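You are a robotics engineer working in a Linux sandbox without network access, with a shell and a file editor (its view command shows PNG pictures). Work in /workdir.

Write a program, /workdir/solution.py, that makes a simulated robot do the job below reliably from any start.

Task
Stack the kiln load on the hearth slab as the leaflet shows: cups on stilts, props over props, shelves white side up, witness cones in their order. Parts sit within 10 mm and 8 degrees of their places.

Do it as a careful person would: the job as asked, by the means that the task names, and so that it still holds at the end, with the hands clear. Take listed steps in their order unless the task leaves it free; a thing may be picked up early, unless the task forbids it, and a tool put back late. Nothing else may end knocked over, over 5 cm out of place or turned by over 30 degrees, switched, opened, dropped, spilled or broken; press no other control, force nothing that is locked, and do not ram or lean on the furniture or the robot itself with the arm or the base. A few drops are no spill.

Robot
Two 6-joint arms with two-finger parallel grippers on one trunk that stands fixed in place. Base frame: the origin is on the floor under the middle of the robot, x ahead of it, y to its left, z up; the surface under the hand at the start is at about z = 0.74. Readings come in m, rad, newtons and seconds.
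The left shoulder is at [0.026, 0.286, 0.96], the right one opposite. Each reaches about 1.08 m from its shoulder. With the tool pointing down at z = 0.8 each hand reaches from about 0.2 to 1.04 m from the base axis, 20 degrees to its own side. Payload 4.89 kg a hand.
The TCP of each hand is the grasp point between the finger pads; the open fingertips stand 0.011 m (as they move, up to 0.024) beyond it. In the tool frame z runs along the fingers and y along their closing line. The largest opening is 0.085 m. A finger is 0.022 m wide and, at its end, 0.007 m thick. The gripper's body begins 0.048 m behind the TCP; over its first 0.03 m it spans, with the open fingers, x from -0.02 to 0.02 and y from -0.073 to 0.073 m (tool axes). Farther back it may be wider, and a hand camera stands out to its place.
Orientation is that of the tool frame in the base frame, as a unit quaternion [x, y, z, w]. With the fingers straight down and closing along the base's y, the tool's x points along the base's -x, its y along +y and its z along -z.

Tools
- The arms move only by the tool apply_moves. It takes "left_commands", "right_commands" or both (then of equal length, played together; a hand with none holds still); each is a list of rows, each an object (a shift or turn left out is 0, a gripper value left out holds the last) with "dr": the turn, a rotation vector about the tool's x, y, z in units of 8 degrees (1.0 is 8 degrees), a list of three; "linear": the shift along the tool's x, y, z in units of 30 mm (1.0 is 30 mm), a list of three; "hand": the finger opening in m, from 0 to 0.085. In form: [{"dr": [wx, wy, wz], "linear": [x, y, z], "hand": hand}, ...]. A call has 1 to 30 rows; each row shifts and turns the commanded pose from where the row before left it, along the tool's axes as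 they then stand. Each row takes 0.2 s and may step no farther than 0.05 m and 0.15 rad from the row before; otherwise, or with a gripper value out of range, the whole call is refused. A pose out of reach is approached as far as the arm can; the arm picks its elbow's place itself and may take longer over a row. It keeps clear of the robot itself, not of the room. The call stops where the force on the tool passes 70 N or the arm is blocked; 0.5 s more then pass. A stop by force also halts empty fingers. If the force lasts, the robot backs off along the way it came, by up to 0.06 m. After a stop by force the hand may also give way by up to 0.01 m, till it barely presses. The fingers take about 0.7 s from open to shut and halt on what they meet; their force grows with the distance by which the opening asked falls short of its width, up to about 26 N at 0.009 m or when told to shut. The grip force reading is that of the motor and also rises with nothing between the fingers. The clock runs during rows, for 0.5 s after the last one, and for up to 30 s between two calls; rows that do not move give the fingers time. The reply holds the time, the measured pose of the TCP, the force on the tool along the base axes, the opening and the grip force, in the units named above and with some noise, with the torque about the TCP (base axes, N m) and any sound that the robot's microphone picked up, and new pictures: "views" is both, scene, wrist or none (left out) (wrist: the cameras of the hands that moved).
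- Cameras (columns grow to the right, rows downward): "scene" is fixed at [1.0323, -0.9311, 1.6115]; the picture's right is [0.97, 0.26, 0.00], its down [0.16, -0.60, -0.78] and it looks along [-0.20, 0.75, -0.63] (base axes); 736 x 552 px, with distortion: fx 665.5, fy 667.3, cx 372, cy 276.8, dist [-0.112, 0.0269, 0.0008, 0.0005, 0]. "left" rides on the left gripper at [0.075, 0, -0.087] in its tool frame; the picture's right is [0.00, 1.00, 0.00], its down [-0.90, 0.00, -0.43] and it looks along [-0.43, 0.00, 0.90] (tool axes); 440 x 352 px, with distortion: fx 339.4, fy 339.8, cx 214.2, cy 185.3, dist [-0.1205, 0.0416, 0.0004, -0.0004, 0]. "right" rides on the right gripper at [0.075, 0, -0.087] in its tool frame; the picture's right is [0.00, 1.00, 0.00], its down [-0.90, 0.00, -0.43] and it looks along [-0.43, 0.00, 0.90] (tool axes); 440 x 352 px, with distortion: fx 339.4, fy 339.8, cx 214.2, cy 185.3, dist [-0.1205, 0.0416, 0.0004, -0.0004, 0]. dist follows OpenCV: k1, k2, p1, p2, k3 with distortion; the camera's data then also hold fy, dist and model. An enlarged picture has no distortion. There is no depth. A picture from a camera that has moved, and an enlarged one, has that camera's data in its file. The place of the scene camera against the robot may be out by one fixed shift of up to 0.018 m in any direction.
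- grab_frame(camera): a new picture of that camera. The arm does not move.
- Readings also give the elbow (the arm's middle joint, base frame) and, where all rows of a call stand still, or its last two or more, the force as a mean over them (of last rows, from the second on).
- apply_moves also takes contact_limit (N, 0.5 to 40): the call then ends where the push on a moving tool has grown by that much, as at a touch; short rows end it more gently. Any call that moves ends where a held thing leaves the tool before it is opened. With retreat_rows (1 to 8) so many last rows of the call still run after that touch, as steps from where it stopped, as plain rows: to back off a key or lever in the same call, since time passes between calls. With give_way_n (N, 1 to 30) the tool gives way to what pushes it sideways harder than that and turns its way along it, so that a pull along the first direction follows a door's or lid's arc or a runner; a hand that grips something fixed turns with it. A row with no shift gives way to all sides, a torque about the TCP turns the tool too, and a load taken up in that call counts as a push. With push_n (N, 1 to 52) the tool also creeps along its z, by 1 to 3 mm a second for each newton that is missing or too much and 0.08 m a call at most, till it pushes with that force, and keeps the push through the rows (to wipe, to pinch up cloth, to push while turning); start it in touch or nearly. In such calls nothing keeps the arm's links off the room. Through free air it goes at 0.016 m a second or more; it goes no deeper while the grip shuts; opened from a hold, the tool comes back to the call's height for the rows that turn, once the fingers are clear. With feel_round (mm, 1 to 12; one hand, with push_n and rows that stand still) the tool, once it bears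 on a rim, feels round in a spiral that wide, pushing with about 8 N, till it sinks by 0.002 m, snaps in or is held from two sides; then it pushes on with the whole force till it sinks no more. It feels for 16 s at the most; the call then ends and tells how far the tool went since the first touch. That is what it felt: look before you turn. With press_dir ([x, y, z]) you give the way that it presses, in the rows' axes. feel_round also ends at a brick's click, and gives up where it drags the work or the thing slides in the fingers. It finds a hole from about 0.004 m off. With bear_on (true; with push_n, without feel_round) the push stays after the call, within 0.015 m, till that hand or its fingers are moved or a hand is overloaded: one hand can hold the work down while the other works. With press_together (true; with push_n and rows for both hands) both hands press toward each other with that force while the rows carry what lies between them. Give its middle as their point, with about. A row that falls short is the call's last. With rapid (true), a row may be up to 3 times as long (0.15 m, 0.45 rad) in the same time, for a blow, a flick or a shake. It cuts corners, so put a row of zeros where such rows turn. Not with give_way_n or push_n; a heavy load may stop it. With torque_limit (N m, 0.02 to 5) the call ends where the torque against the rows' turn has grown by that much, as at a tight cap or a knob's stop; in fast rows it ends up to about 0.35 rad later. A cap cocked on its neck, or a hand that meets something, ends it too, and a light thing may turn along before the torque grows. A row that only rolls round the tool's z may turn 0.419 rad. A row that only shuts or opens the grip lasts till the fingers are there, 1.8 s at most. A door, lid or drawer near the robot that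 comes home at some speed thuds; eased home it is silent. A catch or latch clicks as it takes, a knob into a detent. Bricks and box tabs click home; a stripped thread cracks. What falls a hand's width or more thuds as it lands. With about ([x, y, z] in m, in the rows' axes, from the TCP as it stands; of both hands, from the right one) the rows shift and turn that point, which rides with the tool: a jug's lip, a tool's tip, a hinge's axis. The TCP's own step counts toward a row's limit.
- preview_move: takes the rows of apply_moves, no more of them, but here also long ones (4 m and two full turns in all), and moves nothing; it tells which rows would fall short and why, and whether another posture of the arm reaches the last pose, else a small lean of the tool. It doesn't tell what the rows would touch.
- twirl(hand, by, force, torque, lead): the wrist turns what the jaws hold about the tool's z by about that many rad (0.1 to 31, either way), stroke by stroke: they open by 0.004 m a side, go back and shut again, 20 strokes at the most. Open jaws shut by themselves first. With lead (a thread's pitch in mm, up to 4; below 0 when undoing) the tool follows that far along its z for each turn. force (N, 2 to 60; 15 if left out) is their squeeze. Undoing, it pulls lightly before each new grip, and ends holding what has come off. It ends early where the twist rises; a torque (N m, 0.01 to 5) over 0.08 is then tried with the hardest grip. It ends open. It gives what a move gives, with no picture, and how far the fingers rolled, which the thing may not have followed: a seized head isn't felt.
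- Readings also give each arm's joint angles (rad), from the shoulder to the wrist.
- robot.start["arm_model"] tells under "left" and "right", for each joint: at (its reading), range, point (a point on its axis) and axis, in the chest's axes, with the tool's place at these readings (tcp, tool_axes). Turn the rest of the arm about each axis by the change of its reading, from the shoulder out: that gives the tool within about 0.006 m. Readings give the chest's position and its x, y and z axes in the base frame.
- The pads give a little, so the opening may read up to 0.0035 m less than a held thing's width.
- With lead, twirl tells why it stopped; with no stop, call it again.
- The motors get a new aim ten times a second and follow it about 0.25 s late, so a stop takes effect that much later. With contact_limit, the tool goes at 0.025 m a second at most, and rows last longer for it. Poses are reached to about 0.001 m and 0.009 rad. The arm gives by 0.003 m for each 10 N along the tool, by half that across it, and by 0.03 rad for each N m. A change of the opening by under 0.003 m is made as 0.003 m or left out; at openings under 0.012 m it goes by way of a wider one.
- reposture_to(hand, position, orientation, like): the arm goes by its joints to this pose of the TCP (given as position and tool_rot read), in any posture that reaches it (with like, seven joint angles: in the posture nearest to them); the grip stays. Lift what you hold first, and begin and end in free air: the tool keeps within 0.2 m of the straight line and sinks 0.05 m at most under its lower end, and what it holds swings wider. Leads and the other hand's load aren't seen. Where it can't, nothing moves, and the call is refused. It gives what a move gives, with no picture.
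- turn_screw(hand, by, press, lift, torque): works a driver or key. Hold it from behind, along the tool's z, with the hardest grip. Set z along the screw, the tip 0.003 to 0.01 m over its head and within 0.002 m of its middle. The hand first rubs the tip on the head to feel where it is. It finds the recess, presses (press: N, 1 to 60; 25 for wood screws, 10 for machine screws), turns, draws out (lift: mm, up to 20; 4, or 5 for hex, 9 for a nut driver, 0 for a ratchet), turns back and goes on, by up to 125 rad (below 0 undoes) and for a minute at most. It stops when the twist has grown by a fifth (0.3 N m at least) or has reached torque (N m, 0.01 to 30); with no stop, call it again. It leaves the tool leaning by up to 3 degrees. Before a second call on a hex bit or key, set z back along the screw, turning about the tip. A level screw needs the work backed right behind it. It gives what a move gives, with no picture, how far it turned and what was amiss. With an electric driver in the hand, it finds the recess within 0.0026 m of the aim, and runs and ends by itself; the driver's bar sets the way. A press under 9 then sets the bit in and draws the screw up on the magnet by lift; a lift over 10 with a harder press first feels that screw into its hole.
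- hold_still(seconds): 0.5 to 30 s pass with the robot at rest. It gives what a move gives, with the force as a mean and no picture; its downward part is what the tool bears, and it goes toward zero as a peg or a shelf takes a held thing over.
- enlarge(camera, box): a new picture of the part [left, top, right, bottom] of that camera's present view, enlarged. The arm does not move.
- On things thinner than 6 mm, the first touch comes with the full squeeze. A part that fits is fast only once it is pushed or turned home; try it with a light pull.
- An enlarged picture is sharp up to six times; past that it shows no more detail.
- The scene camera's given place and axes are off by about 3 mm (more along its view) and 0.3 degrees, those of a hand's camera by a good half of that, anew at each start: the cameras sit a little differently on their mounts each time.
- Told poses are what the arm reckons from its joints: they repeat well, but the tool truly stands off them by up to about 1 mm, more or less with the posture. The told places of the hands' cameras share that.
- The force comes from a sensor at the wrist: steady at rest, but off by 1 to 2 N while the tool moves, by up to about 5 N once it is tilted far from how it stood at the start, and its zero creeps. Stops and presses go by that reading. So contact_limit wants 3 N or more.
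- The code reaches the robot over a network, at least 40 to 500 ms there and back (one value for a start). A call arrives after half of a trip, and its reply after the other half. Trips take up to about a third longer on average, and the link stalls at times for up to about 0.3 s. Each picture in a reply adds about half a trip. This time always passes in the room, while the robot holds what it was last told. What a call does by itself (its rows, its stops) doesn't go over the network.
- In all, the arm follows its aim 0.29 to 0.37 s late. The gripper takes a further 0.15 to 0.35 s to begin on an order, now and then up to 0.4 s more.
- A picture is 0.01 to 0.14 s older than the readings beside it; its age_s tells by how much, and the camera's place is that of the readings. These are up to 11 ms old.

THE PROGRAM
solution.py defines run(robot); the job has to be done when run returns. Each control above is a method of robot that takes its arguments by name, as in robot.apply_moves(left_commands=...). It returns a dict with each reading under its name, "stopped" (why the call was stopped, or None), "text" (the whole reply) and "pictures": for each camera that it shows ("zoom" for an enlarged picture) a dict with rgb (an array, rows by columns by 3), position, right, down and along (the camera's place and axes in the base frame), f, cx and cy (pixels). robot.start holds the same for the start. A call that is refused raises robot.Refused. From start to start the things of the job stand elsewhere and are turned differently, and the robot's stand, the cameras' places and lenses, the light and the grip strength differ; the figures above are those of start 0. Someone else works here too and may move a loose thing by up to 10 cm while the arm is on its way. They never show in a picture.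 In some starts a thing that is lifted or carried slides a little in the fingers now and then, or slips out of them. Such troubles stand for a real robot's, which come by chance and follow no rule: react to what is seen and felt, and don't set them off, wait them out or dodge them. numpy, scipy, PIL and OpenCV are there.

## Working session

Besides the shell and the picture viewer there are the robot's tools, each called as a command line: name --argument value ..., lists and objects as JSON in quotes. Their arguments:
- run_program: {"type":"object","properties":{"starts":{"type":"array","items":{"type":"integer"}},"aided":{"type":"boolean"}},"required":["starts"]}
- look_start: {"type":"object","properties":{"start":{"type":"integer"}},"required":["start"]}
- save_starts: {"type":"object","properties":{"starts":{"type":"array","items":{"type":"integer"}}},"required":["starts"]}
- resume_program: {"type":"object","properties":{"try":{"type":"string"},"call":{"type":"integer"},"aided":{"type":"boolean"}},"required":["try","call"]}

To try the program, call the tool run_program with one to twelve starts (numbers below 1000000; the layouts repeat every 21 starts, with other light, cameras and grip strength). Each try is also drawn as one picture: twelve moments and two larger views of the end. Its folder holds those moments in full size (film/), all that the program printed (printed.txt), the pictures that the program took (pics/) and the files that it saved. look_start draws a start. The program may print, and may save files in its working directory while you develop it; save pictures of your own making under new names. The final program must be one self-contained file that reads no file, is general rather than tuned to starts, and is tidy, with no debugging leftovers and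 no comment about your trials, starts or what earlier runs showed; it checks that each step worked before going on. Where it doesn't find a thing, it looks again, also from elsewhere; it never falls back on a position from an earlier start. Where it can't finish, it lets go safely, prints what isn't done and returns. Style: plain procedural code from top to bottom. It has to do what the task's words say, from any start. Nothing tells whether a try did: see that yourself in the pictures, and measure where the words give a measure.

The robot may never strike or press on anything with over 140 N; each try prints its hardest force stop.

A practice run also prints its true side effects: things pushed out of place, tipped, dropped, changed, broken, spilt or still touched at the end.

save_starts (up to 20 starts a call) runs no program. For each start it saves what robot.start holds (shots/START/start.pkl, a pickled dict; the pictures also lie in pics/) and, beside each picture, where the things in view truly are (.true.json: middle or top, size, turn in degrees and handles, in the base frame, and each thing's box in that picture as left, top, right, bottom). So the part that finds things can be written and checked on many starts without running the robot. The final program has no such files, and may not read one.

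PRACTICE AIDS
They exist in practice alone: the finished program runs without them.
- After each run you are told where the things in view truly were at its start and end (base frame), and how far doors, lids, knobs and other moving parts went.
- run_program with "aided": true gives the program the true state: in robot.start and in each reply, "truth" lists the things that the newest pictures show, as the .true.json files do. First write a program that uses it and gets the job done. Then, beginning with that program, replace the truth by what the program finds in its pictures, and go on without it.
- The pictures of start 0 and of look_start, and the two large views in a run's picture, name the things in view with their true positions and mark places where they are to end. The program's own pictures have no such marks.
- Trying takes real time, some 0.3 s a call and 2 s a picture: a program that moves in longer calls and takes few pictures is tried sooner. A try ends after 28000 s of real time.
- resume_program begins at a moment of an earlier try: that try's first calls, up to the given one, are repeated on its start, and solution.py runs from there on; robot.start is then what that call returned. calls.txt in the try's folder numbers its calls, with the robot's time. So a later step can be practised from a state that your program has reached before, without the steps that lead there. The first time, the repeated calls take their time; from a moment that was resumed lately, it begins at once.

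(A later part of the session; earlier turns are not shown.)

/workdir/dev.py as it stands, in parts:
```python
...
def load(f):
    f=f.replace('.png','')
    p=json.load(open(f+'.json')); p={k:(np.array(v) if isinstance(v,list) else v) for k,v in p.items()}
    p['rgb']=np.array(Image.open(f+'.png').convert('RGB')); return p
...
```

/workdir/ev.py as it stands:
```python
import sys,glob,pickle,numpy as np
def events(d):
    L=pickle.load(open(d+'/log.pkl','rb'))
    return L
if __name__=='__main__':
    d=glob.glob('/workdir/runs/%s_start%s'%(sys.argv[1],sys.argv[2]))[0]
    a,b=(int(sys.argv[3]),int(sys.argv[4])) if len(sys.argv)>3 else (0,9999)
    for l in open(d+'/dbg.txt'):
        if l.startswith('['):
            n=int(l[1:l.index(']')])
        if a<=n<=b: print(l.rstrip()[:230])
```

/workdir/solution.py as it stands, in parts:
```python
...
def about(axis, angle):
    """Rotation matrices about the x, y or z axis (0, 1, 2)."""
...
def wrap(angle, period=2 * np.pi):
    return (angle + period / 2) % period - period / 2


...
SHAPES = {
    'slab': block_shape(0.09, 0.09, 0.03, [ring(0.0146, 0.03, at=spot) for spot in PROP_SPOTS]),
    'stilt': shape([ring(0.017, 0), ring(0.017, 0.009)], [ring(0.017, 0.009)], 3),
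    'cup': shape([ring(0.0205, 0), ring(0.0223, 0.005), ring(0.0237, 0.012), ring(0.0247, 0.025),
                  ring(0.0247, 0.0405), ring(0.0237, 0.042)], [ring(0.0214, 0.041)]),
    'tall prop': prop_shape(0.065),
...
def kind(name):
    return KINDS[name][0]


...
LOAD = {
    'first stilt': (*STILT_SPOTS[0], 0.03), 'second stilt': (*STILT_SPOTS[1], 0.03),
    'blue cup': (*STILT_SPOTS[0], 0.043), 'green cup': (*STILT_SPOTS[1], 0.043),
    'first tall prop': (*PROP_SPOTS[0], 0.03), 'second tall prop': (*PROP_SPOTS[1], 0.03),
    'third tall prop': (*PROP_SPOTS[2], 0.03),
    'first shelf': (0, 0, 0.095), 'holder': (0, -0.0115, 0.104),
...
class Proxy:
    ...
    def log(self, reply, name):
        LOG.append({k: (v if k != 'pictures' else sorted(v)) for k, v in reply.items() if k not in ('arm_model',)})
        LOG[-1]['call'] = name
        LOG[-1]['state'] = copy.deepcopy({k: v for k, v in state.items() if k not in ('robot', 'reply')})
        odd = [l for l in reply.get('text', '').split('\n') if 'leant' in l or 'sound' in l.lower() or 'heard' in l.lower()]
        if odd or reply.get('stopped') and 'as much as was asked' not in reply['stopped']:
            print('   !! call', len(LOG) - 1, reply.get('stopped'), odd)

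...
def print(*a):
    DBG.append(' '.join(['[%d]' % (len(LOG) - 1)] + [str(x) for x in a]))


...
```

View /workdir/runs/053_start265/film.png

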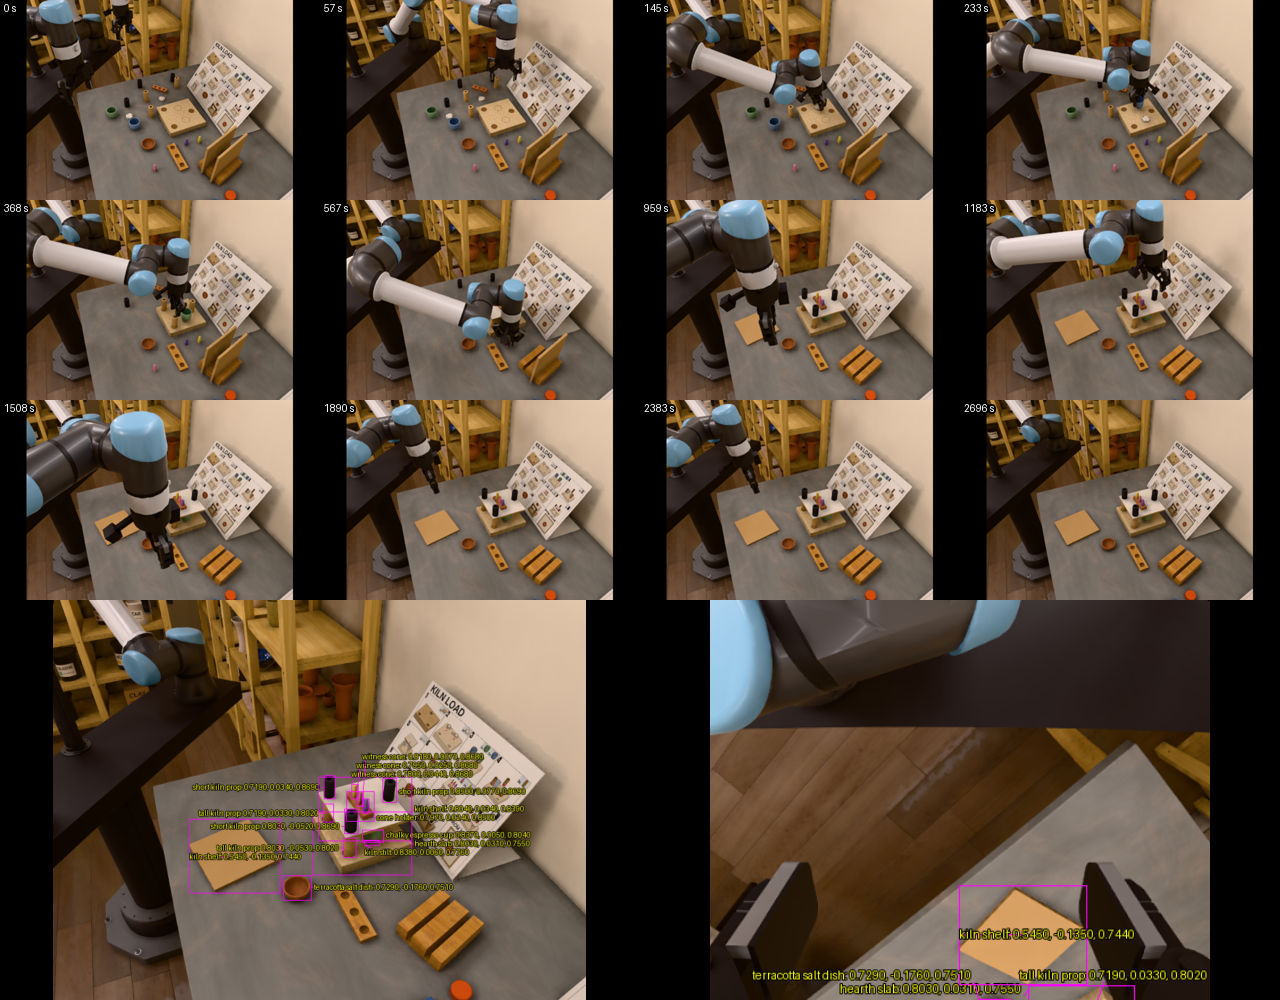

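run_program --starts '[270,271,272,273,274,275,276,277,278,279,280,281]' --aided true

```text
start 270: the program ran to its end; ended at 879 s after 272 calls; force stops 0; side effects: none; picture: runs/054_start270/film.png
truly, at the start (base frame, m): hearth slab middle [0.848, -0.005, 0.755], turned -36.0 degrees; tall kiln prop middle [0.713, 0.177, 0.772], turned 155.0 degrees; short kiln prop middle [0.775, -0.125, 0.765], turned 138.0 degrees; tall kiln prop middle [0.759, 0.152, 0.772], turned 101.0 degrees; short kiln prop middle [0.804, 0.32, 0.765], turned 143.0 degrees; tall kiln prop middle [0.74, 0.083, 0.772], turned 117.0 degrees; short kiln prop middle [0.624, 0.015, 0.765], turned 160.0 degrees; kiln stilt middle [0.584, -0.061, 0.746], turned -137.0 degrees; chalky espresso cup middle [0.684, 0.309, 0.761], turned -24.0 degrees; kiln stilt middle [0.47, 0.129, 0.746], turned 140.0 degrees; chalky espresso cup middle [0.616, 0.205, 0.761], turned -152.0 degrees; kiln shelf middle [1.051, -0.164, 0.826], turned 135.0 degrees; kiln shelf middle [1.093, -0.189, 0.826], turned 135.0 degrees; cone holder middle [0.816, -0.26, 0.746], turned -28.0 degrees; witness cone middle [0.782, -0.192, 0.76], turned 85.0 degrees; witness cone middle [0.686, -0.144, 0.76], turned 135.0 degrees
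truly, at the end (base frame, m): hearth slab middle [0.848, -0.005, 0.755], turned -36.0 degrees; tall kiln prop middle [0.764, -0.02, 0.802], turned 97.0 degrees; short kiln prop middle [0.764, -0.02, 0.869], turned 138.0 degrees; tall kiln prop middle [0.862, -0.089, 0.802], turned 104.0 degrees; short kiln prop middle [0.864, -0.09, 0.869], turned 155.0 degrees; kiln stilt middle [0.889, -0.024, 0.776], turned -37.0 degrees; chalky espresso cup middle [0.888, -0.024, 0.804], turned -113.0 degrees; kiln shelf middle [0.849, -0.005, 0.839], turned -125.0 degrees; kiln shelf middle [0.848, -0.005, 0.898], turned -125.0 degrees; cone holder middle [0.843, -0.015, 0.85], turned -37.0 degrees; witness cone middle [0.845, -0.014, 0.868], turned -36.0 degrees; witness cone middle [0.866, -0.033, 0.868], turned -157.0 degrees; terracotta salt dish middle [0.843, -0.012, 0.914], turned 10.0 degrees
[271] The load is stacked.

start 271: the program ran to its end; ended at 1043 s after 303 calls; force stops 0; side effects: none; picture: runs/054_start271/film.png
truly, at the start (base frame, m): hearth slab middle [0.812, 0.042, 0.755], turned -41.0 degrees; tall kiln prop middle [0.603, 0.268, 0.772], turned 61.0 degrees; short kiln prop middle [0.665, -0.173, 0.765], turned 110.0 degrees; tall kiln prop middle [0.619, 0.013, 0.772], turned 48.0 degrees; short kiln prop middle [0.679, 0.236, 0.765], turned 98.0 degrees; tall kiln prop middle [0.669, 0.114, 0.772], turned -153.0 degrees; short kiln prop middle [0.838, 0.375, 0.765], turned 94.0 degrees; kiln stilt middle [0.73, 0.156, 0.746], turned 52.0 degrees; chalky espresso cup middle [0.599, 0.154, 0.761], turned -16.0 degrees; kiln stilt middle [0.506, 0.057, 0.746], turned -30.0 degrees; chalky espresso cup middle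 [0.5, 0.196, 0.761], turned -106.0 degrees; kiln shelf middle [1.004, -0.132, 0.826], turned 135.0 degrees; kiln shelf middle [1.038, -0.165, 0.826], turned 135.0 degrees; cone holder middle [0.779, -0.208, 0.746], turned 107.0 degrees; witness cone middle [0.706, -0.101, 0.76], turned 143.0 degrees; witness cone middle [0.566, 0.011, 0.76], turned -136.0 degrees
truly, at the end (base frame, m): hearth slab middle [0.812, 0.042, 0.755], turned -41.0 degrees; short kiln prop middle [0.727, 0.036, 0.869], turned 112.0 degrees; tall kiln prop middle [0.729, 0.035, 0.802], turned 50.0 degrees; tall kiln prop middle [0.819, -0.043, 0.802], turned -179.0 degrees; short kiln prop middle [0.82, -0.043, 0.869], turned 122.0 degrees; chalky espresso cup middle [0.785, 0.076, 0.804], turned -13.0 degrees; kiln shelf middle [0.813, 0.043, 0.839], turned -130.0 degrees; kiln shelf middle [0.812, 0.043, 0.898], turned -130.0 degrees; cone holder middle [0.806, 0.033, 0.85], turned -41.0 degrees; witness cone middle [0.807, 0.031, 0.868], turned -161.0 degrees; witness cone middle [0.829, 0.017, 0.868], turned -40.0 degrees; terracotta salt dish middle [0.806, 0.034, 0.914], turned 35.0 degrees
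[205] Trouble: the hand has no room to set the purple cone down
[302] The load is stacked.

start 272: the program ran to its end; ended at 854 s after 284 calls; force stops 0; side effects: none; picture: runs/054_start272/film.png
truly, at the start (base frame, m): hearth slab middle [0.804, 0.035, 0.755], turned -38.0 degrees; tall kiln prop middle [0.697, 0.235, 0.772], turned -61.0 degrees; short kiln prop middle [0.508, 0.185, 0.765], turned 135.0 degrees; tall kiln prop middle [0.745, 0.192, 0.772], turned 130.0 degrees; short kiln prop middle [0.658, -0.014, 0.765], turned 160.0 degrees; tall kiln prop middle [0.764, 0.389, 0.772], turned -29.0 degrees; short kiln prop middle [0.609, 0.347, 0.765], turned 75.0 degrees; kiln stilt middle [0.493, 0.087, 0.746], turned -2.0 degrees; chalky espresso cup middle [0.526, -0.009, 0.761], turned 94.0 degrees; kiln stilt middle [0.584, 0.075, 0.746], turned 73.0 degrees; chalky espresso cup middle [0.683, -0.119, 0.761], turned -87.0 degrees; kiln shelf middle [1.02, -0.111, 0.826], turned 135.0 degrees; kiln shelf middle [1.056, -0.143, 0.826], turned 135.0 degrees; cone holder middle [0.583, 0.225, 0.746], turned 75.0 degrees; witness cone middle [0.811, -0.239, 0.76], turned 51.0 degrees; witness cone middle [0.599, -0.102, 0.76], turned -4.0 degrees
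truly, at the end (base frame, m): hearth slab middle [0.804, 0.035, 0.755], turned -38.0 degrees; tall kiln prop middle [0.719, 0.023, 0.802], turned -61.0 degrees; tall kiln prop middle [0.813, -0.05, 0.802], turned 152.0 degrees; short kiln prop middle [0.721, 0.025, 0.869], turned 159.0 degrees; short kiln prop middle [0.815, -0.05, 0.869], turned 74.0 degrees; kiln stilt middle [0.775, 0.067, 0.776], turned 83.0 degrees; chalky espresso cup middle [0.775, 0.065, 0.804], turned 99.0 degrees; kiln shelf middle [0.803, 0.034, 0.839], turned -128.0 degrees; kiln shelf middle [0.802, 0.036, 0.898], turned -127.0 degrees; cone holder middle [0.798, 0.023, 0.85], turned -37.0 degrees; witness cone middle [0.795, 0.023, 0.868], turned 82.0 degrees; witness cone middle [0.817, 0.007, 0.868], turned 83.0 degrees; terracotta salt dish middle [0.798, 0.026, 0.914], turned 64.0 degrees
[283] The load is stacked.

start 273: the program ran to its end; ended at 903 s after 269 calls; force stops 0; side effects: none; picture: runs/054_start273/film.png
truly, at the start (base frame, m): hearth slab middle [0.806, 0.039, 0.755], turned -46.0 degrees; tall kiln prop middle [0.677, 0.266, 0.772], turned 133.0 degrees; short kiln prop middle [0.731, 0.203, 0.765], turned 157.0 degrees; tall kiln prop middle [0.745, 0.379, 0.772], turned 122.0 degrees; short kiln prop middle [0.671, 0.178, 0.765], turned 41.0 degrees; tall kiln prop middle [0.566, 0.27, 0.772], turned 167.0 degrees; short kiln prop middle [0.673, -0.029, 0.765], turned 67.0 degrees; kiln stilt middle [0.627, 0.126, 0.746], turned -160.0 degrees; chalky espresso cup middle [0.648, 0.346, 0.761], turned 104.0 degrees; kiln stilt middle [0.539, 0.092, 0.746], turned 114.0 degrees; chalky espresso cup middle [0.744, -0.095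, 0.761], turned -66.0 degrees; kiln shelf middle [0.994, -0.11, 0.826], turned 135.0 degrees; kiln shelf middle [1.028, -0.144, 0.826], turned 135.0 degrees; cone holder middle [0.572, -0.092, 0.746], turned 107.0 degrees; witness cone middle [0.936, -0.315, 0.76], turned 172.0 degrees; witness cone middle [0.832, -0.219, 0.76], turned -96.0 degrees
truly, at the end (base frame, m): hearth slab middle [0.806, 0.039, 0.755], turned -46.0 degrees; tall kiln prop middle [0.721, 0.041, 0.802], turned 134.0 degrees; short kiln prop middle [0.803, -0.046, 0.869], turned 152.0 degrees; short kiln prop middle [0.722, 0.041, 0.869], turned 41.0 degrees; tall kiln prop middle [0.804, -0.045, 0.802], turned 162.0 degrees; kiln stilt middle [0.842, 0.012, 0.776], turned -165.0 degrees; chalky espresso cup middle [0.841, 0.013, 0.804], turned -66.0 degrees; kiln shelf middle [0.807, 0.039, 0.839], turned -136.0 degrees; kiln shelf middle [0.806, 0.039, 0.898], turned -136.0 degrees; cone holder middle [0.797, 0.033, 0.85], turned -47.0 degrees; witness cone middle [0.798, 0.031, 0.868], turned -166.0 degrees; witness cone middle [0.813, 0.015, 0.868], turned 74.0 degrees; terracotta salt dish middle [0.797, 0.031, 0.914], turned -61.0 degrees
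[268] The load is stacked.

start 274: the program ran to its end; ended at 781 s after 268 calls; force stops 0; side effects: none; picture: runs/054_start274/film.png
truly, at the start (base frame, m): hearth slab middle [0.808, 0.07, 0.755], turned -44.0 degrees; tall kiln prop middle [0.558, -0.005, 0.772], turned -55.0 degrees; short kiln prop middle [0.755, 0.333, 0.765], turned -37.0 degrees; tall kiln prop middle [0.705, 0.229, 0.772], turned -94.0 degrees; short kiln prop middle [0.674, 0.111, 0.765], turned 48.0 degrees; tall kiln prop middle [0.554, 0.085, 0.772], turned 84.0 degrees; short kiln prop middle [0.475, 0.166, 0.765], turned -167.0 degrees; kiln stilt middle [0.525, 0.203, 0.746], turned 1.0 degrees; chalky espresso cup middle [0.581, -0.083, 0.761], turned -105.0 degrees; kiln stilt middle [0.655, 0.17, 0.746], turned -57.0 degrees; chalky espresso cup middle [0.674, 0.322, 0.761], turned -97.0 degrees; kiln shelf middle [1.001, -0.109, 0.826], turned 135.0 degrees; kiln shelf middle [1.036, -0.141, 0.826], turned 135.0 degrees; cone holder middle [0.753, -0.08, 0.746], turned -81.0 degrees; witness cone middle [0.742, -0.249, 0.76], turned -102.0 degrees; witness cone middle [0.872, -0.107, 0.76], turned -25.0 degrees
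truly, at the end (base frame, m): hearth slab middle [0.808, 0.07, 0.755], turned -44.0 degrees; short kiln prop middle [0.808, -0.015, 0.869], turned -34.0 degrees; tall kiln prop middle [0.723, 0.069, 0.802], turned -98.0 degrees; short kiln prop middle [0.723, 0.067, 0.869], turned 54.0 degrees; tall kiln prop middle [0.81, -0.015, 0.802], turned 73.0 degrees; kiln stilt middle [0.847, 0.045, 0.776], turned 76.0 degrees; chalky espresso cup middle [0.846, 0.044, 0.804], turned -93.0 degrees; kiln shelf middle [0.809, 0.071, 0.839], turned -133.0 degrees; kiln shelf middle [0.809, 0.072, 0.898], turned -134.0 degrees; cone holder middle [0.8, 0.061, 0.85], turned -43.0 degrees; witness cone middle [0.802, 0.063, 0.868], turned -43.0 degrees; witness cone middle [0.821, 0.041, 0.868], turned -162.0 degrees; terracotta salt dish middle [0.8, 0.062, 0.914], turned -46.0 degrees
[267] The load is stacked.

start 275: the program ran to its end; ended at 871 s after 297 calls; force stops 0; side effects: none; picture: runs/054_start275/film.png
truly, at the start (base frame, m): hearth slab middle [0.806, 0.028, 0.755], turned -45.0 degrees; tall kiln prop middle [0.622, 0.166, 0.772], turned 143.0 degrees; short kiln prop middle [0.526, 0.031, 0.765], turned 160.0 degrees; tall kiln prop middle [0.569, 0.065, 0.772], turned 151.0 degrees; short kiln prop middle [0.586, 0.006, 0.765], turned 112.0 degrees; tall kiln prop middle [0.745, 0.164, 0.772], turned -58.0 degrees; kiln stilt middle [0.707, -0.126, 0.746], turned -7.0 degrees; chalky espresso cup middle [0.661, 0.079, 0.761], turned -151.0 degrees; kiln stilt middle [0.616, 0.251, 0.746], turned 117.0 degrees; chalky espresso cup middle [0.552, 0.193, 0.761], turned 72.0 degrees; kiln shelf middle [1.043, -0.117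, 0.826], turned 135.0 degrees; kiln shelf middle [1.08, -0.147, 0.826], turned 135.0 degrees; cone holder middle [0.644, -0.044, 0.746], turned -138.0 degrees; witness cone middle [0.882, -0.083, 0.76], turned -79.0 degrees; witness cone middle [0.962, -0.28, 0.76], turned 108.0 degrees; witness cone middle [0.768, -0.152, 0.76], turned 14.0 degrees
truly, at the end (base frame, m): hearth slab middle [0.806, 0.028, 0.755], turned -45.0 degrees; tall kiln prop middle [0.722, 0.029, 0.802], turned 149.0 degrees; short kiln prop middle [0.722, 0.029, 0.869], turned 115.0 degrees; tall kiln prop middle [0.808, -0.056, 0.802], turned -48.0 degrees; short kiln prop middle [0.807, -0.056, 0.869], turned -82.0 degrees; kiln stilt middle [0.842, 0.003, 0.776], turned 74.0 degrees; chalky espresso cup middle [0.843, 0.003, 0.804], turned 12.0 degrees; kiln shelf middle [0.805, 0.027, 0.839], turned -135.0 degrees; kiln shelf middle [0.804, 0.028, 0.898], turned -135.0 degrees; cone holder middle [0.797, 0.02, 0.85], turned -45.0 degrees; witness cone middle [0.795, 0.021, 0.868], turned 75.0 degrees; witness cone middle [0.817, -0.001, 0.868], turned -164.0 degrees; terracotta salt dish middle [0.801, 0.022, 0.914], turned -102.0 degrees
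[146] Trouble: a move was stopped: stopped in row 3 (right hand): the held thing left the tool; the commanded 
[296] The load is stacked.

start 276: the program ran to its end; ended at 870 s after 279 calls; force stops 0; side effects: none; picture: runs/054_start276/film.png
truly, at the start (base frame, m): hearth slab middle [0.778, 0.062, 0.755], turned -50.0 degrees; tall kiln prop middle [0.772, -0.18, 0.772], turned -128.0 degrees; short kiln prop middle [0.738, 0.236, 0.765], turned -29.0 degrees; tall kiln prop middle [0.531, 0.185, 0.772], turned 127.0 degrees; short kiln prop middle [0.552, -0.038, 0.765], turned -147.0 degrees; tall kiln prop middle [0.662, 0.297, 0.772], turned -83.0 degrees; short kiln prop middle [0.632, 0.197, 0.765], turned -107.0 degrees; kiln stilt middle [0.747, 0.337, 0.746], turned 34.0 degrees; chalky espresso cup middle [0.572, 0.046, 0.761], turned 17.0 degrees; kiln stilt middle [0.45, 0.062, 0.746], turned 84.0 degrees; chalky espresso cup middle [0.567, 0.245, 0.761], turned -97.0 degrees; kiln shelf middle [0.999, -0.139, 0.826], turned 0.0 degrees; kiln shelf middle [1.025, -0.18, 0.826], turned 0.0 degrees; cone holder middle [0.682, -0.103, 0.746], turned -120.0 degrees; witness cone middle [0.878, -0.068, 0.76], turned 161.0 degrees; witness cone middle [0.93, -0.039, 0.76], turned -172.0 degrees
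truly, at the end (base frame, m): hearth slab middle [0.778, 0.062, 0.755], turned -50.0 degrees; tall kiln prop middle [0.771, -0.022, 0.802], turned -129.0 degrees; short kiln prop middle [0.771, -0.022, 0.869], turned -25.0 degrees; tall kiln prop middle [0.693, 0.07, 0.802], turned 120.0 degrees; short kiln prop middle [0.692, 0.069, 0.869], turned -142.0 degrees; kiln stilt middle [0.811, 0.036, 0.776], turned 70.0 degrees; chalky espresso cup middle [0.808, 0.037, 0.804], turned -160.0 degrees; kiln shelf middle [0.778, 0.063, 0.839], turned -139.0 degrees; kiln shelf middle [0.778, 0.064, 0.898], turned -139.0 degrees; cone holder middle [0.767, 0.054, 0.85], turned -49.0 degrees; witness cone middle [0.765, 0.055, 0.868], turned 71.0 degrees; witness cone middle [0.783, 0.035, 0.868], turned 71.0 degrees; terracotta salt dish middle [0.77, 0.055, 0.914], turned -119.0 degrees
[65] Trouble: a move was stopped: stopped in row 5 (right hand): the held thing left the tool; the commanded p
[278] The load is stacked.

start 277: the program ran to its end; ended at 1070 s after 319 calls; force stops 0; side effects: none; picture: runs/054_start277/film.png
truly, at the start (base frame, m): hearth slab middle [0.802, 0.042, 0.755], turned -127.0 degrees; tall kiln prop middle [0.784, 0.44, 0.772], turned -132.0 degrees; short kiln prop middle [0.685, 0.115, 0.765], turned -20.0 degrees; tall kiln prop middle [0.797, 0.35, 0.772], turned -100.0 degrees; short kiln prop middle [0.625, 0.054, 0.765], turned 131.0 degrees; tall kiln prop middle [0.742, 0.272, 0.772], turned 28.0 degrees; short kiln prop middle [0.554, 0.161, 0.765], turned -14.0 degrees; kiln stilt middle [0.69, 0.19, 0.746], turned 35.0 degrees; chalky espresso cup middle [0.508, 0.212, 0.761], turned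 102.0 degrees; kiln stilt middle [0.472, 0.046, 0.746], turned 81.0 degrees; chalky espresso cup middle [0.572, -0.004, 0.761], turned -160.0 degrees; kiln shelf middle [1.03, -0.139, 0.826], turned 0.0 degrees; kiln shelf middle [1.044, -0.186, 0.826], turned 0.0 degrees; cone holder middle [0.594, -0.1, 0.746], turned 21.0 degrees; witness cone middle [0.759, -0.154, 0.76], turned 62.0 degrees; witness cone middle [0.87, -0.105, 0.76], turned -146.0 degrees
truly, at the end (base frame, m): hearth slab middle [0.802, 0.042, 0.755], turned -127.0 degrees; tall kiln prop middle [0.717, 0.029, 0.802], turned -129.0 degrees; short kiln prop middle [0.788, 0.125, 0.869], turned -9.0 degrees; tall kiln prop middle [0.849, 0.005, 0.802], turned -38.0 degrees; short kiln prop middle [0.85, 0.005, 0.869], turned 93.0 degrees; tall kiln prop middle [0.789, 0.125, 0.802], turned 1.0 degrees; short kiln prop middle [0.717, 0.031, 0.869], turned -18.0 degrees; kiln stilt middle [0.782, 0.002, 0.776], turned -5.0 degrees; chalky espresso cup middle [0.781, 0.003, 0.804], turned -164.0 degrees; kiln shelf middle [0.803, 0.042, 0.839], turned -128.0 degrees; kiln shelf middle [0.802, 0.041, 0.898], turned -127.0 degrees; cone holder middle [0.792, 0.051, 0.85], turned -129.0 degrees; witness cone middle [0.776, 0.032, 0.868], turned -9.0 degrees; terracotta salt dish middle [0.793, 0.047, 0.914], turned 107.0 degrees
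[232] Trouble: a move was stopped: stopped in row 5 (right hand): the held thing left the tool; the commanded 
[318] The load is stacked.

start 278: the program ran to its end; ended at 925 s after 315 calls; force stops 0; side effects: none; picture: runs/054_start278/film.png
truly, at the start (base frame, m): hearth slab middle [0.816, 0.065, 0.755], turned -43.0 degrees; tall kiln prop middle [0.503, 0.031, 0.772], turned -40.0 degrees; short kiln prop middle [0.592, 0.139, 0.765], turned -169.0 degrees; tall kiln prop middle [0.666, 0.313, 0.772], turned -6.0 degrees; short kiln prop middle [0.615, -0.106, 0.765], turned 133.0 degrees; tall kiln prop middle [0.752, 0.417, 0.772], turned 179.0 degrees; short kiln prop middle [0.581, -0.036, 0.765], turned -143.0 degrees; kiln stilt middle [0.658, 0.03, 0.746], turned 87.0 degrees; chalky espresso cup middle [0.578, 0.317, 0.761], turned 36.0 degrees; kiln stilt middle [0.679, 0.174, 0.746], turned 111.0 degrees; chalky espresso cup middle [0.553, 0.207, 0.761], turned -58.0 degrees; kiln shelf middle [0.992, -0.116, 0.826], turned 135.0 degrees; kiln shelf middle [1.027, -0.149, 0.826], turned 135.0 degrees; cone holder middle [0.725, -0.094, 0.746], turned -74.0 degrees; witness cone middle [0.821, -0.219, 0.76], turned -172.0 degrees; witness cone middle [1.033, -0.264, 0.76], turned -162.0 degrees
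truly, at the end (base frame, m): hearth slab middle [0.816, 0.065, 0.755], turned -43.0 degrees; tall kiln prop middle [0.821, -0.018, 0.802], turned -66.0 degrees; short kiln prop middle [0.82, -0.02, 0.869], turned -164.0 degrees; tall kiln prop middle [0.732, 0.062, 0.802], turned -8.0 degrees; short kiln prop middle [0.731, 0.062, 0.869], turned -141.0 degrees; kiln stilt middle [0.853, 0.041, 0.776], turned 79.0 degrees; chalky espresso cup middle [0.854, 0.042, 0.804], turned 15.0 degrees; kiln shelf middle [0.816, 0.065, 0.839], turned -132.0 degrees; kiln shelf middle [0.816, 0.066, 0.898], turned -133.0 degrees; cone holder middle [0.812, 0.055, 0.85], turned -42.0 degrees; witness cone middle [0.83, 0.038, 0.868], turned 78.0 degrees; terracotta salt dish middle [0.809, 0.057, 0.914], turned 121.0 degrees
[25] Trouble: the first stilt has moved
[314] The load is stacked.

start 279: the program ran to its end; ended at 873 s after 283 calls; force stops 0; side effects: none; picture: runs/054_start279/film.png
truly, at the start (base frame, m): hearth slab middle [0.78, 0.004, 0.755], turned -43.0 degrees; tall kiln prop middle [0.626, 0.163, 0.772], turned -13.0 degrees; short kiln prop middle [0.651, 0.114, 0.765], turned 136.0 degrees; tall kiln prop middle [0.686, 0.347, 0.772], turned -56.0 degrees; short kiln prop middle [0.516, -0.085, 0.765], turned 43.0 degrees; tall kiln prop middle [0.741, 0.142, 0.772], turned 57.0 degrees; short kiln prop middle [0.675, 0.219, 0.765], turned -75.0 degrees; kiln stilt middle [0.532, -0.004, 0.746], turned 175.0 degrees; chalky espresso cup middle [0.566, 0.108, 0.761], turned 38.0 degrees; kiln stilt middle [0.569, 0.253, 0.746], turned -167.0 degrees; chalky espresso cup middle [0.52, 0.178, 0.761], turned -71.0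 degrees; kiln shelf middle [1.018, -0.108, 0.826], turned 135.0 degrees; kiln shelf middle [1.047, -0.146, 0.826], turned 135.0 degrees; cone holder middle [0.771, -0.209, 0.746], turned -112.0 degrees; witness cone middle [0.891, -0.12, 0.76], turned -68.0 degrees; witness cone middle [1.079, -0.209, 0.76], turned 57.0 degrees
truly, at the end (base frame, m): hearth slab middle [0.78, 0.004, 0.755], turned -43.0 degrees; tall kiln prop middle [0.694, 0.002, 0.802], turned -20.0 degrees; short kiln prop middle [0.782, -0.082, 0.869], turned 135.0 degrees; tall kiln prop middle [0.782, -0.081, 0.802], turned 31.0 degrees; short kiln prop middle [0.694, 0.001, 0.869], turned -96.0 degrees; kiln stilt middle [0.816, -0.02, 0.776], turned 78.0 degrees; chalky espresso cup middle [0.753, 0.04, 0.804], turned 37.0 degrees; kiln stilt middle [0.753, 0.039, 0.776], turned -165.0 degrees; chalky espresso cup middle [0.817, -0.02, 0.804], turned -90.0 degrees; kiln shelf middle [0.78, 0.005, 0.839], turned -133.0 degrees; kiln shelf middle [0.779, 0.005, 0.898], turned -133.0 degrees; cone holder middle [0.772, -0.006, 0.85], turned -43.0 degrees; witness cone middle [0.793, -0.023, 0.868], turned -43.0 degrees; terracotta salt dish middle [0.774, -0.004, 0.914], turned -45.0 degrees
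[282] The load is stacked.

start 280: the program ran to its end; ended at 876 s after 292 calls; force stops 0; side effects: none; picture: runs/054_start280/film.png
truly, at the start (base frame, m): hearth slab middle [0.806, 0.028, 0.755], turned -45.0 degrees; tall kiln prop middle [0.695, 0.103, 0.772], turned -145.0 degrees; short kiln prop middle [0.723, -0.079, 0.765], turned -160.0 degrees; tall kiln prop middle [0.52, 0.138, 0.772], turned 48.0 degrees; short kiln prop middle [0.624, 0.024, 0.765], turned -161.0 degrees; tall kiln prop middle [0.636, 0.257, 0.772], turned 30.0 degrees; short kiln prop middle [0.767, 0.186, 0.765], turned -90.0 degrees; kiln stilt middle [0.591, 0.087, 0.746], turned 65.0 degrees; chalky espresso cup middle [0.59, 0.188, 0.761], turned 118.0 degrees; kiln stilt middle [0.712, 0.384, 0.746], turned 121.0 degrees; chalky espresso cup middle [0.636, -0.076, 0.761], turned -38.0 degrees; kiln shelf middle [1.002, -0.125, 0.826], turned 135.0 degrees; kiln shelf middle [1.033, -0.161, 0.826], turned 135.0 degrees; cone holder middle [0.672, -0.152, 0.746], turned -136.0 degrees; witness cone middle [0.949, -0.248, 0.76], turned 109.0 degrees; witness cone middle [0.728, 0.161, 0.76], turned 89.0 degrees
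truly, at the end (base frame, m): hearth slab middle [0.806, 0.028, 0.755], turned -45.0 degrees; tall kiln prop middle [0.806, -0.057, 0.802], turned -152.0 degrees; short kiln prop middle [0.806, -0.057, 0.869], turned -148.0 degrees; tall kiln prop middle [0.721, 0.028, 0.802], turned 36.0 degrees; short kiln prop middle [0.722, 0.028, 0.869], turned -95.0 degrees; kiln stilt middle [0.841, 0.001, 0.776], turned 74.0 degrees; chalky espresso cup middle [0.84, 0.001, 0.804], turned -21.0 degrees; kiln shelf middle [0.806, 0.028, 0.839], turned -135.0 degrees; kiln shelf middle [0.806, 0.028, 0.898], turned -135.0 degrees; cone holder middle [0.799, 0.018, 0.85], turned -44.0 degrees; witness cone middle [0.801, 0.019, 0.868], turned -44.0 degrees; witness cone middle [0.82, 0.001, 0.868], turned -42.0 degrees; terracotta salt dish middle [0.799, 0.021, 0.914], turned -139.0 degrees
[291] The load is stacked.

start 281: the program ran to its end; ended at 954 s after 283 calls; force stops 0; side effects: none; picture: runs/054_start281/film.png
truly, at the start (base frame, m): hearth slab middle [0.815, 0.066, 0.755], turned -43.0 degrees; tall kiln prop middle [0.695, -0.019, 0.772], turned -31.0 degrees; short kiln prop middle [0.685, 0.213, 0.765], turned 16.0 degrees; tall kiln prop middle [0.641, 0.184, 0.772], turned -143.0 degrees; short kiln prop middle [0.609, 0.266, 0.765], turned 43.0 degrees; tall kiln prop middle [0.575, 0.137, 0.772], turned 61.0 degrees; short kiln prop middle [0.709, 0.289, 0.765], turned 82.0 degrees; kiln stilt middle [0.484, 0.009, 0.746], turned -141.0 degrees; chalky espresso cup middle [0.631, 0.078, 0.761], turned 132.0 degrees; kiln stilt middle [0.749, 0.372, 0.746], turned -68.0 degrees; chalky espresso cup middle [0.559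, 0.044, 0.761], turned 23.0 degrees; kiln shelf middle [1.024, -0.115, 0.826], turned 135.0 degrees; kiln shelf middle [1.058, -0.148, 0.826], turned 135.0 degrees; cone holder middle [0.589, -0.063, 0.746], turned -128.0 degrees; witness cone middle [0.902, -0.046, 0.76], turned -109.0 degrees; witness cone middle [0.777, -0.177, 0.76], turned -137.0 degrees
truly, at the end (base frame, m): hearth slab middle [0.815, 0.066, 0.755], turned -43.0 degrees; tall kiln prop middle [0.818, -0.02, 0.802], turned -16.0 degrees; short kiln prop middle [0.73, 0.062, 0.869], turned 23.0 degrees; tall kiln prop middle [0.729, 0.061, 0.802], turned 71.0 degrees; short kiln prop middle [0.818, -0.02, 0.869], turned 90.0 degrees; kiln stilt middle [0.852, 0.039, 0.776], turned -45.0 degrees; chalky espresso cup middle [0.851, 0.039, 0.804], turned -27.0 degrees; kiln shelf middle [0.816, 0.065, 0.839], turned -132.0 degrees; kiln shelf middle [0.815, 0.066, 0.898], turned -133.0 degrees; cone holder middle [0.805, 0.056, 0.85], turned -42.0 degrees; witness cone middle [0.807, 0.058, 0.868], turned -41.0 degrees; witness cone middle [0.823, 0.039, 0.868], turned 78.0 degrees; terracotta salt dish middle [0.808, 0.057, 0.914], turned -4.0 degrees
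[282] The load is stacked.
```

```bash
cd /workdir && cat > chk.py <<'E'
import sys,glob,pickle,numpy as np
import solution as S
TN={'tall prop':'tall kiln prop','short prop':'short kiln prop','stilt':'kiln stilt','cup':'chalky espresso cup','shelf':'kiln shelf','holder':'cone holder','cone':'witness cone','dish':'terracotta salt dish'}
for d in sorted(glob.glob('/workdir/runs/%s_start*'%sys.argv[1])):
    L=pickle.load(open(d+'/log.pkl','rb')); T=[t for r in L for t in (r.get('truth') or [])]
    slab=[t for t in T if t['name']=='hearth slab'][-1]; R=S.about(2,np.radians(slab['yaw'])); p=np.array(slab['centre'])-[0,0,.015]
    out=[]
    for name,at in S.LOAD.items():
        k=S.kind(name); g=p+R@at+[0,0,S.SHAPES[k]['height']/2]
        C=[t for t in T if t['name']==TN[k] and np.linalg.norm(np.array(t['centre'])-g)<0.014]
        if not C: out.append((99,name,0,0)); continue
        t=C[-1]; f=S.SHAPES[k]['folds']
        out.append((1000*np.linalg.norm((t['centre']-g)[:2]),name,abs(S.wrap(t['yaw']-slab['yaw'],360/f)) if f else 0,t['tilt']))
    w=max(out); a=max(out,key=lambda o:o[2]); b=max(out,key=lambda o:o[3])
    print(d[-8:],'%.1f %s | %.0f deg %s | tilt %s %s'%(w[0],w[1],a[2],a[1],b[3],b[1]))
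E
python3 chk.py 053; python3 chk.py 054; python3 ev.py 054 271 196 240 | cut -c1-150
```

```text
start258 4.0 yellow cone | 2 deg first stilt | tilt 0 first stilt
start259 3.8 yellow cone | 1 deg holder | tilt 0 first stilt
start260 4.3 second stilt | 2 deg second stilt | tilt 0 first stilt
start261 3.3 green cup | 1 deg second stilt | tilt 180 third short prop
start262 6.4 yellow cone | 2 deg second stilt | tilt 0 first stilt
start263 3.4 pink cone | 2 deg second stilt | tilt 0 first stilt
start264 3.1 yellow cone | 1 deg second stilt | tilt 0 first stilt
start265 99.0 second shelf | 2 deg first stilt | tilt 0 first stilt
start266 4.5 pink cone | 2 deg second stilt | tilt 180 second shelf
start267 4.9 pink cone | 2 deg second stilt | tilt 0 first stilt
start268 2.1 yellow cone | 2 deg first stilt | tilt 0 first stilt
start269 4.7 purple cone | 3 deg first stilt | tilt 0 first stilt
start270 4.1 purple cone | 2 deg first stilt | tilt 0 first stilt
start271 4.4 purple cone | 1 deg second stilt | tilt 0 first stilt
start272 3.5 pink cone | 1 deg first stilt | tilt 0 first stilt
start273 4.9 purple cone | 1 deg first stilt | tilt 0 first stilt
start274 2.5 purple cone | 3 deg first stilt | tilt 0 first stilt
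start275 3.1 pink cone | 2 deg first stilt | tilt 0 first stilt
start276 5.1 green cup | 1 deg first stilt | tilt 0 first stilt
start277 4.7 purple cone | 2 deg first stilt | tilt 180 first short prop
start278 5.5 pink cone | 2 deg second stilt | tilt 0 first stilt
start279 3.7 pink cone | 2 deg first stilt | tilt 0 first stilt
start280 3.2 pink cone | 3 deg purple cone | tilt 0 first stilt
start281 4.2 yellow cone | 2 deg first stilt | tilt 0 first stilt
[198]   look 0.95 [-1.2  0.1  0. ] [-0.  -0.   4.1]
[199]   again 0.90 [-0.2 -0.  -0. ]
[201]   grip 14.1 28.9 [ 0.1  0.7 -0.9]
[205]   held 0.87 True [ 0.8 -0.8  9.3] [3.7 4.7 1.5] open 12.9
[205] Trouble: the hand has no room to set the purple cone down
[206]   held 0.89 False [-1.  -0.8 -0. ] [-0.  -0.4 -0. ] open 12.9
[209]   down -4.1 [-0.2 -0. ] [-0.7  0.2  1.1]
[212]   look 0.91 [ 0.7 -1.6 -0. ] [ 0.  -0.   0.3]
[212]   off [ 0.4 -1.7 -0. ] -119.4
[212] purple cone right 1.9 tilt 12
[214]   look 0.92 [-0.2  0.   0. ] [0.  0.  0.1]
[215]   again 0.84 [ 0.2 -0.1  0. ]
[217]   grip 14.1 28.7 [-0.2 -0.7  0.1]
[219]   held 0.87 False [0.7 0.5 0.6] [0.  0.7 0. ] open 14.1
[221]   look 0.94 [0.  0.1 0. ] [0.  0.  0.2]
[224]    level 0.7
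[225]    rim 0.84 0.88 holder [-0.3  0.3 -0.1] cone [ 0.4 -0.7 -0.8] to go [-2.9  2.7 -0. ] [ 0.1  0.9 -0.2]
[225]    ways [-0.  -1.8  5.4] deepest 3.0
[226]    start [ 0.2 -0.1 -0.2]
[227]    end 16 [-0.   0.4  0.4] [-0.9  0.4  0.6]
[230]   look 0.95 [ 0.5 -0.7  0. ] [0.  0.  0.1]
[231]   look 0.91 [-0.3  1.   0. ] [-0.   0.   1.1]
[231]   off [-0.1  0.4  0. ] 1.2
[231] first short prop right 0.1 tilt 24
[232]   look 0.90 [ 0.2 -0.  -0. ] [0. 0. 0.]
[233]   again 0.89 [ 0.4 -0.2 -0. ]
[235]   grip 24.9 25.7 [-0.3  0.3  0. ]
[237]   held 0.83 False [-0.2 -0.6  0.3] [-0.   1.5  0. ] open 24.9
[240]   down 0.1 [ 0.3 -0.2] [0.7 0.8 1.1]
```

```bash
cd /workdir && python3 ev2.py 053 266 | grep -v 'cone slid'; python3 ev.py 053 266 255 295 | cut -c1-150; python3 - <<'E'
import pickle,numpy as np
L=pickle.load(open('/workdir/runs/053_start266/log.pkl','rb'))
last=None
for n,r in enumerate(L):
    T=[(t['centre'],t['yaw'],t['tilt']) for t in (r.get('truth') or []) if t['name']=='kiln shelf']
    if n>258 and T!=last: print(n,T)
    last=T
print([t for t in L[0]['truth'] if t['name']=='kiln shelf'])
E
```

```text
53_start266
   60 t=200.6 chalky espresso cup moved [0.635, 0.11, 0.761] -> [0.574, 0.107, 0.761] yaw 43.0->49.0 tilt 0
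   260 t=735.5 second shelf slid [ 2.  -2.2  4.2] base [-2.9  2.9 -3.1] tilt 14 open 0.0088
   263 t=746.1 second shelf slid [-12.5   2.9   5.4] base [  3.7   8.8 -10.1] tilt 141 open 0.0088
   292 t=847.3 witness cone moved [0.781, 0.036, 0.868] -> [0.821, -0.001, 0.868] yaw -165.0->-164.0 tilt 0
[255]   look 0.74 [0.2 0.5 0.2] [ 0.2  0.3 -0.2]
[256]   again 0.76 [ 0.1  0.6 -1. ]
[258]   grip 8.8 44.1 [0.3 0.7 0.1]
[265]   held 0.89 True [-8.6  0.   9.8] [ -0.  -10.6   0. ] open 8.8
[269]   down 1.2 [-0. -0.] [-0.2  4.3 -3. ]
[272]   look 0.90 [-1.4 -0.7 -0.1] [-0.3  0.1  0.2]
[272]   off [-0.5 -1.5 -0.1] 90.1
[272] dish right 0.8 tilt 12
[277]   look 0.90 [1.2 1.  0. ] [ 0. -0.  0.]
[278]   again 0.84 [0.2 0.3 0. ]
[280]   grip 57.5 25.6 [-0.3  0.3 -0.6]
[282]   held 0.74 False [-0.3 -0.2 -0.6] [-0.   0.3  0. ] open 57.5
[285]   down 0.3 [-0.2  0.4] [0.1 0.6 1.3]
[287]   look 0.80 [ 0.3 -0.2  0. ] [ 0. -0. -0.]
[287]   off [-0.   0.3  0. ] -149.9
[290]    looked 0 []
[291] The load is stacked.
[292] cpu 116.3
259 [([0.807, 0.03, 0.839], -135.0, 0), ([1.037, -0.192, 0.886], -4.0, 90)]
260 [([0.807, 0.03, 0.839], -135.0, 0), ([0.496, -0.037, 1.035], -29.0, 14)]
261 [([0.807, 0.03, 0.839], -135.0, 0), ([0.478, -0.011, 1.096], -35.0, 0)]
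262 [([0.807, 0.03, 0.839], -135.0, 0), ([0.657, 0.017, 1.095], -69.0, 1)]
263 [([0.807, 0.03, 0.839], -135.0, 0), ([0.869, 0.055, 1.014], 168.0, 141)]
264 [([0.807, 0.03, 0.839], -135.0, 0), ([0.818, 0.038, 0.931], 146.0, 180)]
266 [([0.807, 0.03, 0.839], -135.0, 0), ([0.805, 0.029, 0.928], -135.0, 179)]
267 [([0.807, 0.03, 0.839], -135.0, 0), ([0.805, 0.029, 0.929], -135.0, 180)]
268 [([0.807, 0.03, 0.839], -135.0, 0), ([0.805, 0.029, 0.901], -135.0, 180)]
269 [([0.807, 0.03, 0.839], -135.0, 0), ([0.805, 0.029, 0.899], -135.0, 180)]
270 [([0.807, 0.03, 0.839], -135.0, 0), ([0.805, 0.029, 0.898], -135.0, 180)]
[{'name': 'kiln shelf', 'centre': [1.006, -0.155, 0.826], 'size': [0.16, 0.16, 0.009], 'yaw': 135.0, 'tilt': 90, 'foot_top_z': [0.746, 0.906]}, {'name': 'kiln shelf', 'centre': [1.037, -0.192, 0.826], 'size': [0.16, 0.16, 0.009], 'yaw': 135.0, 'tilt': 90, 'foot_top_z': [0.746, 0.906]}]
```

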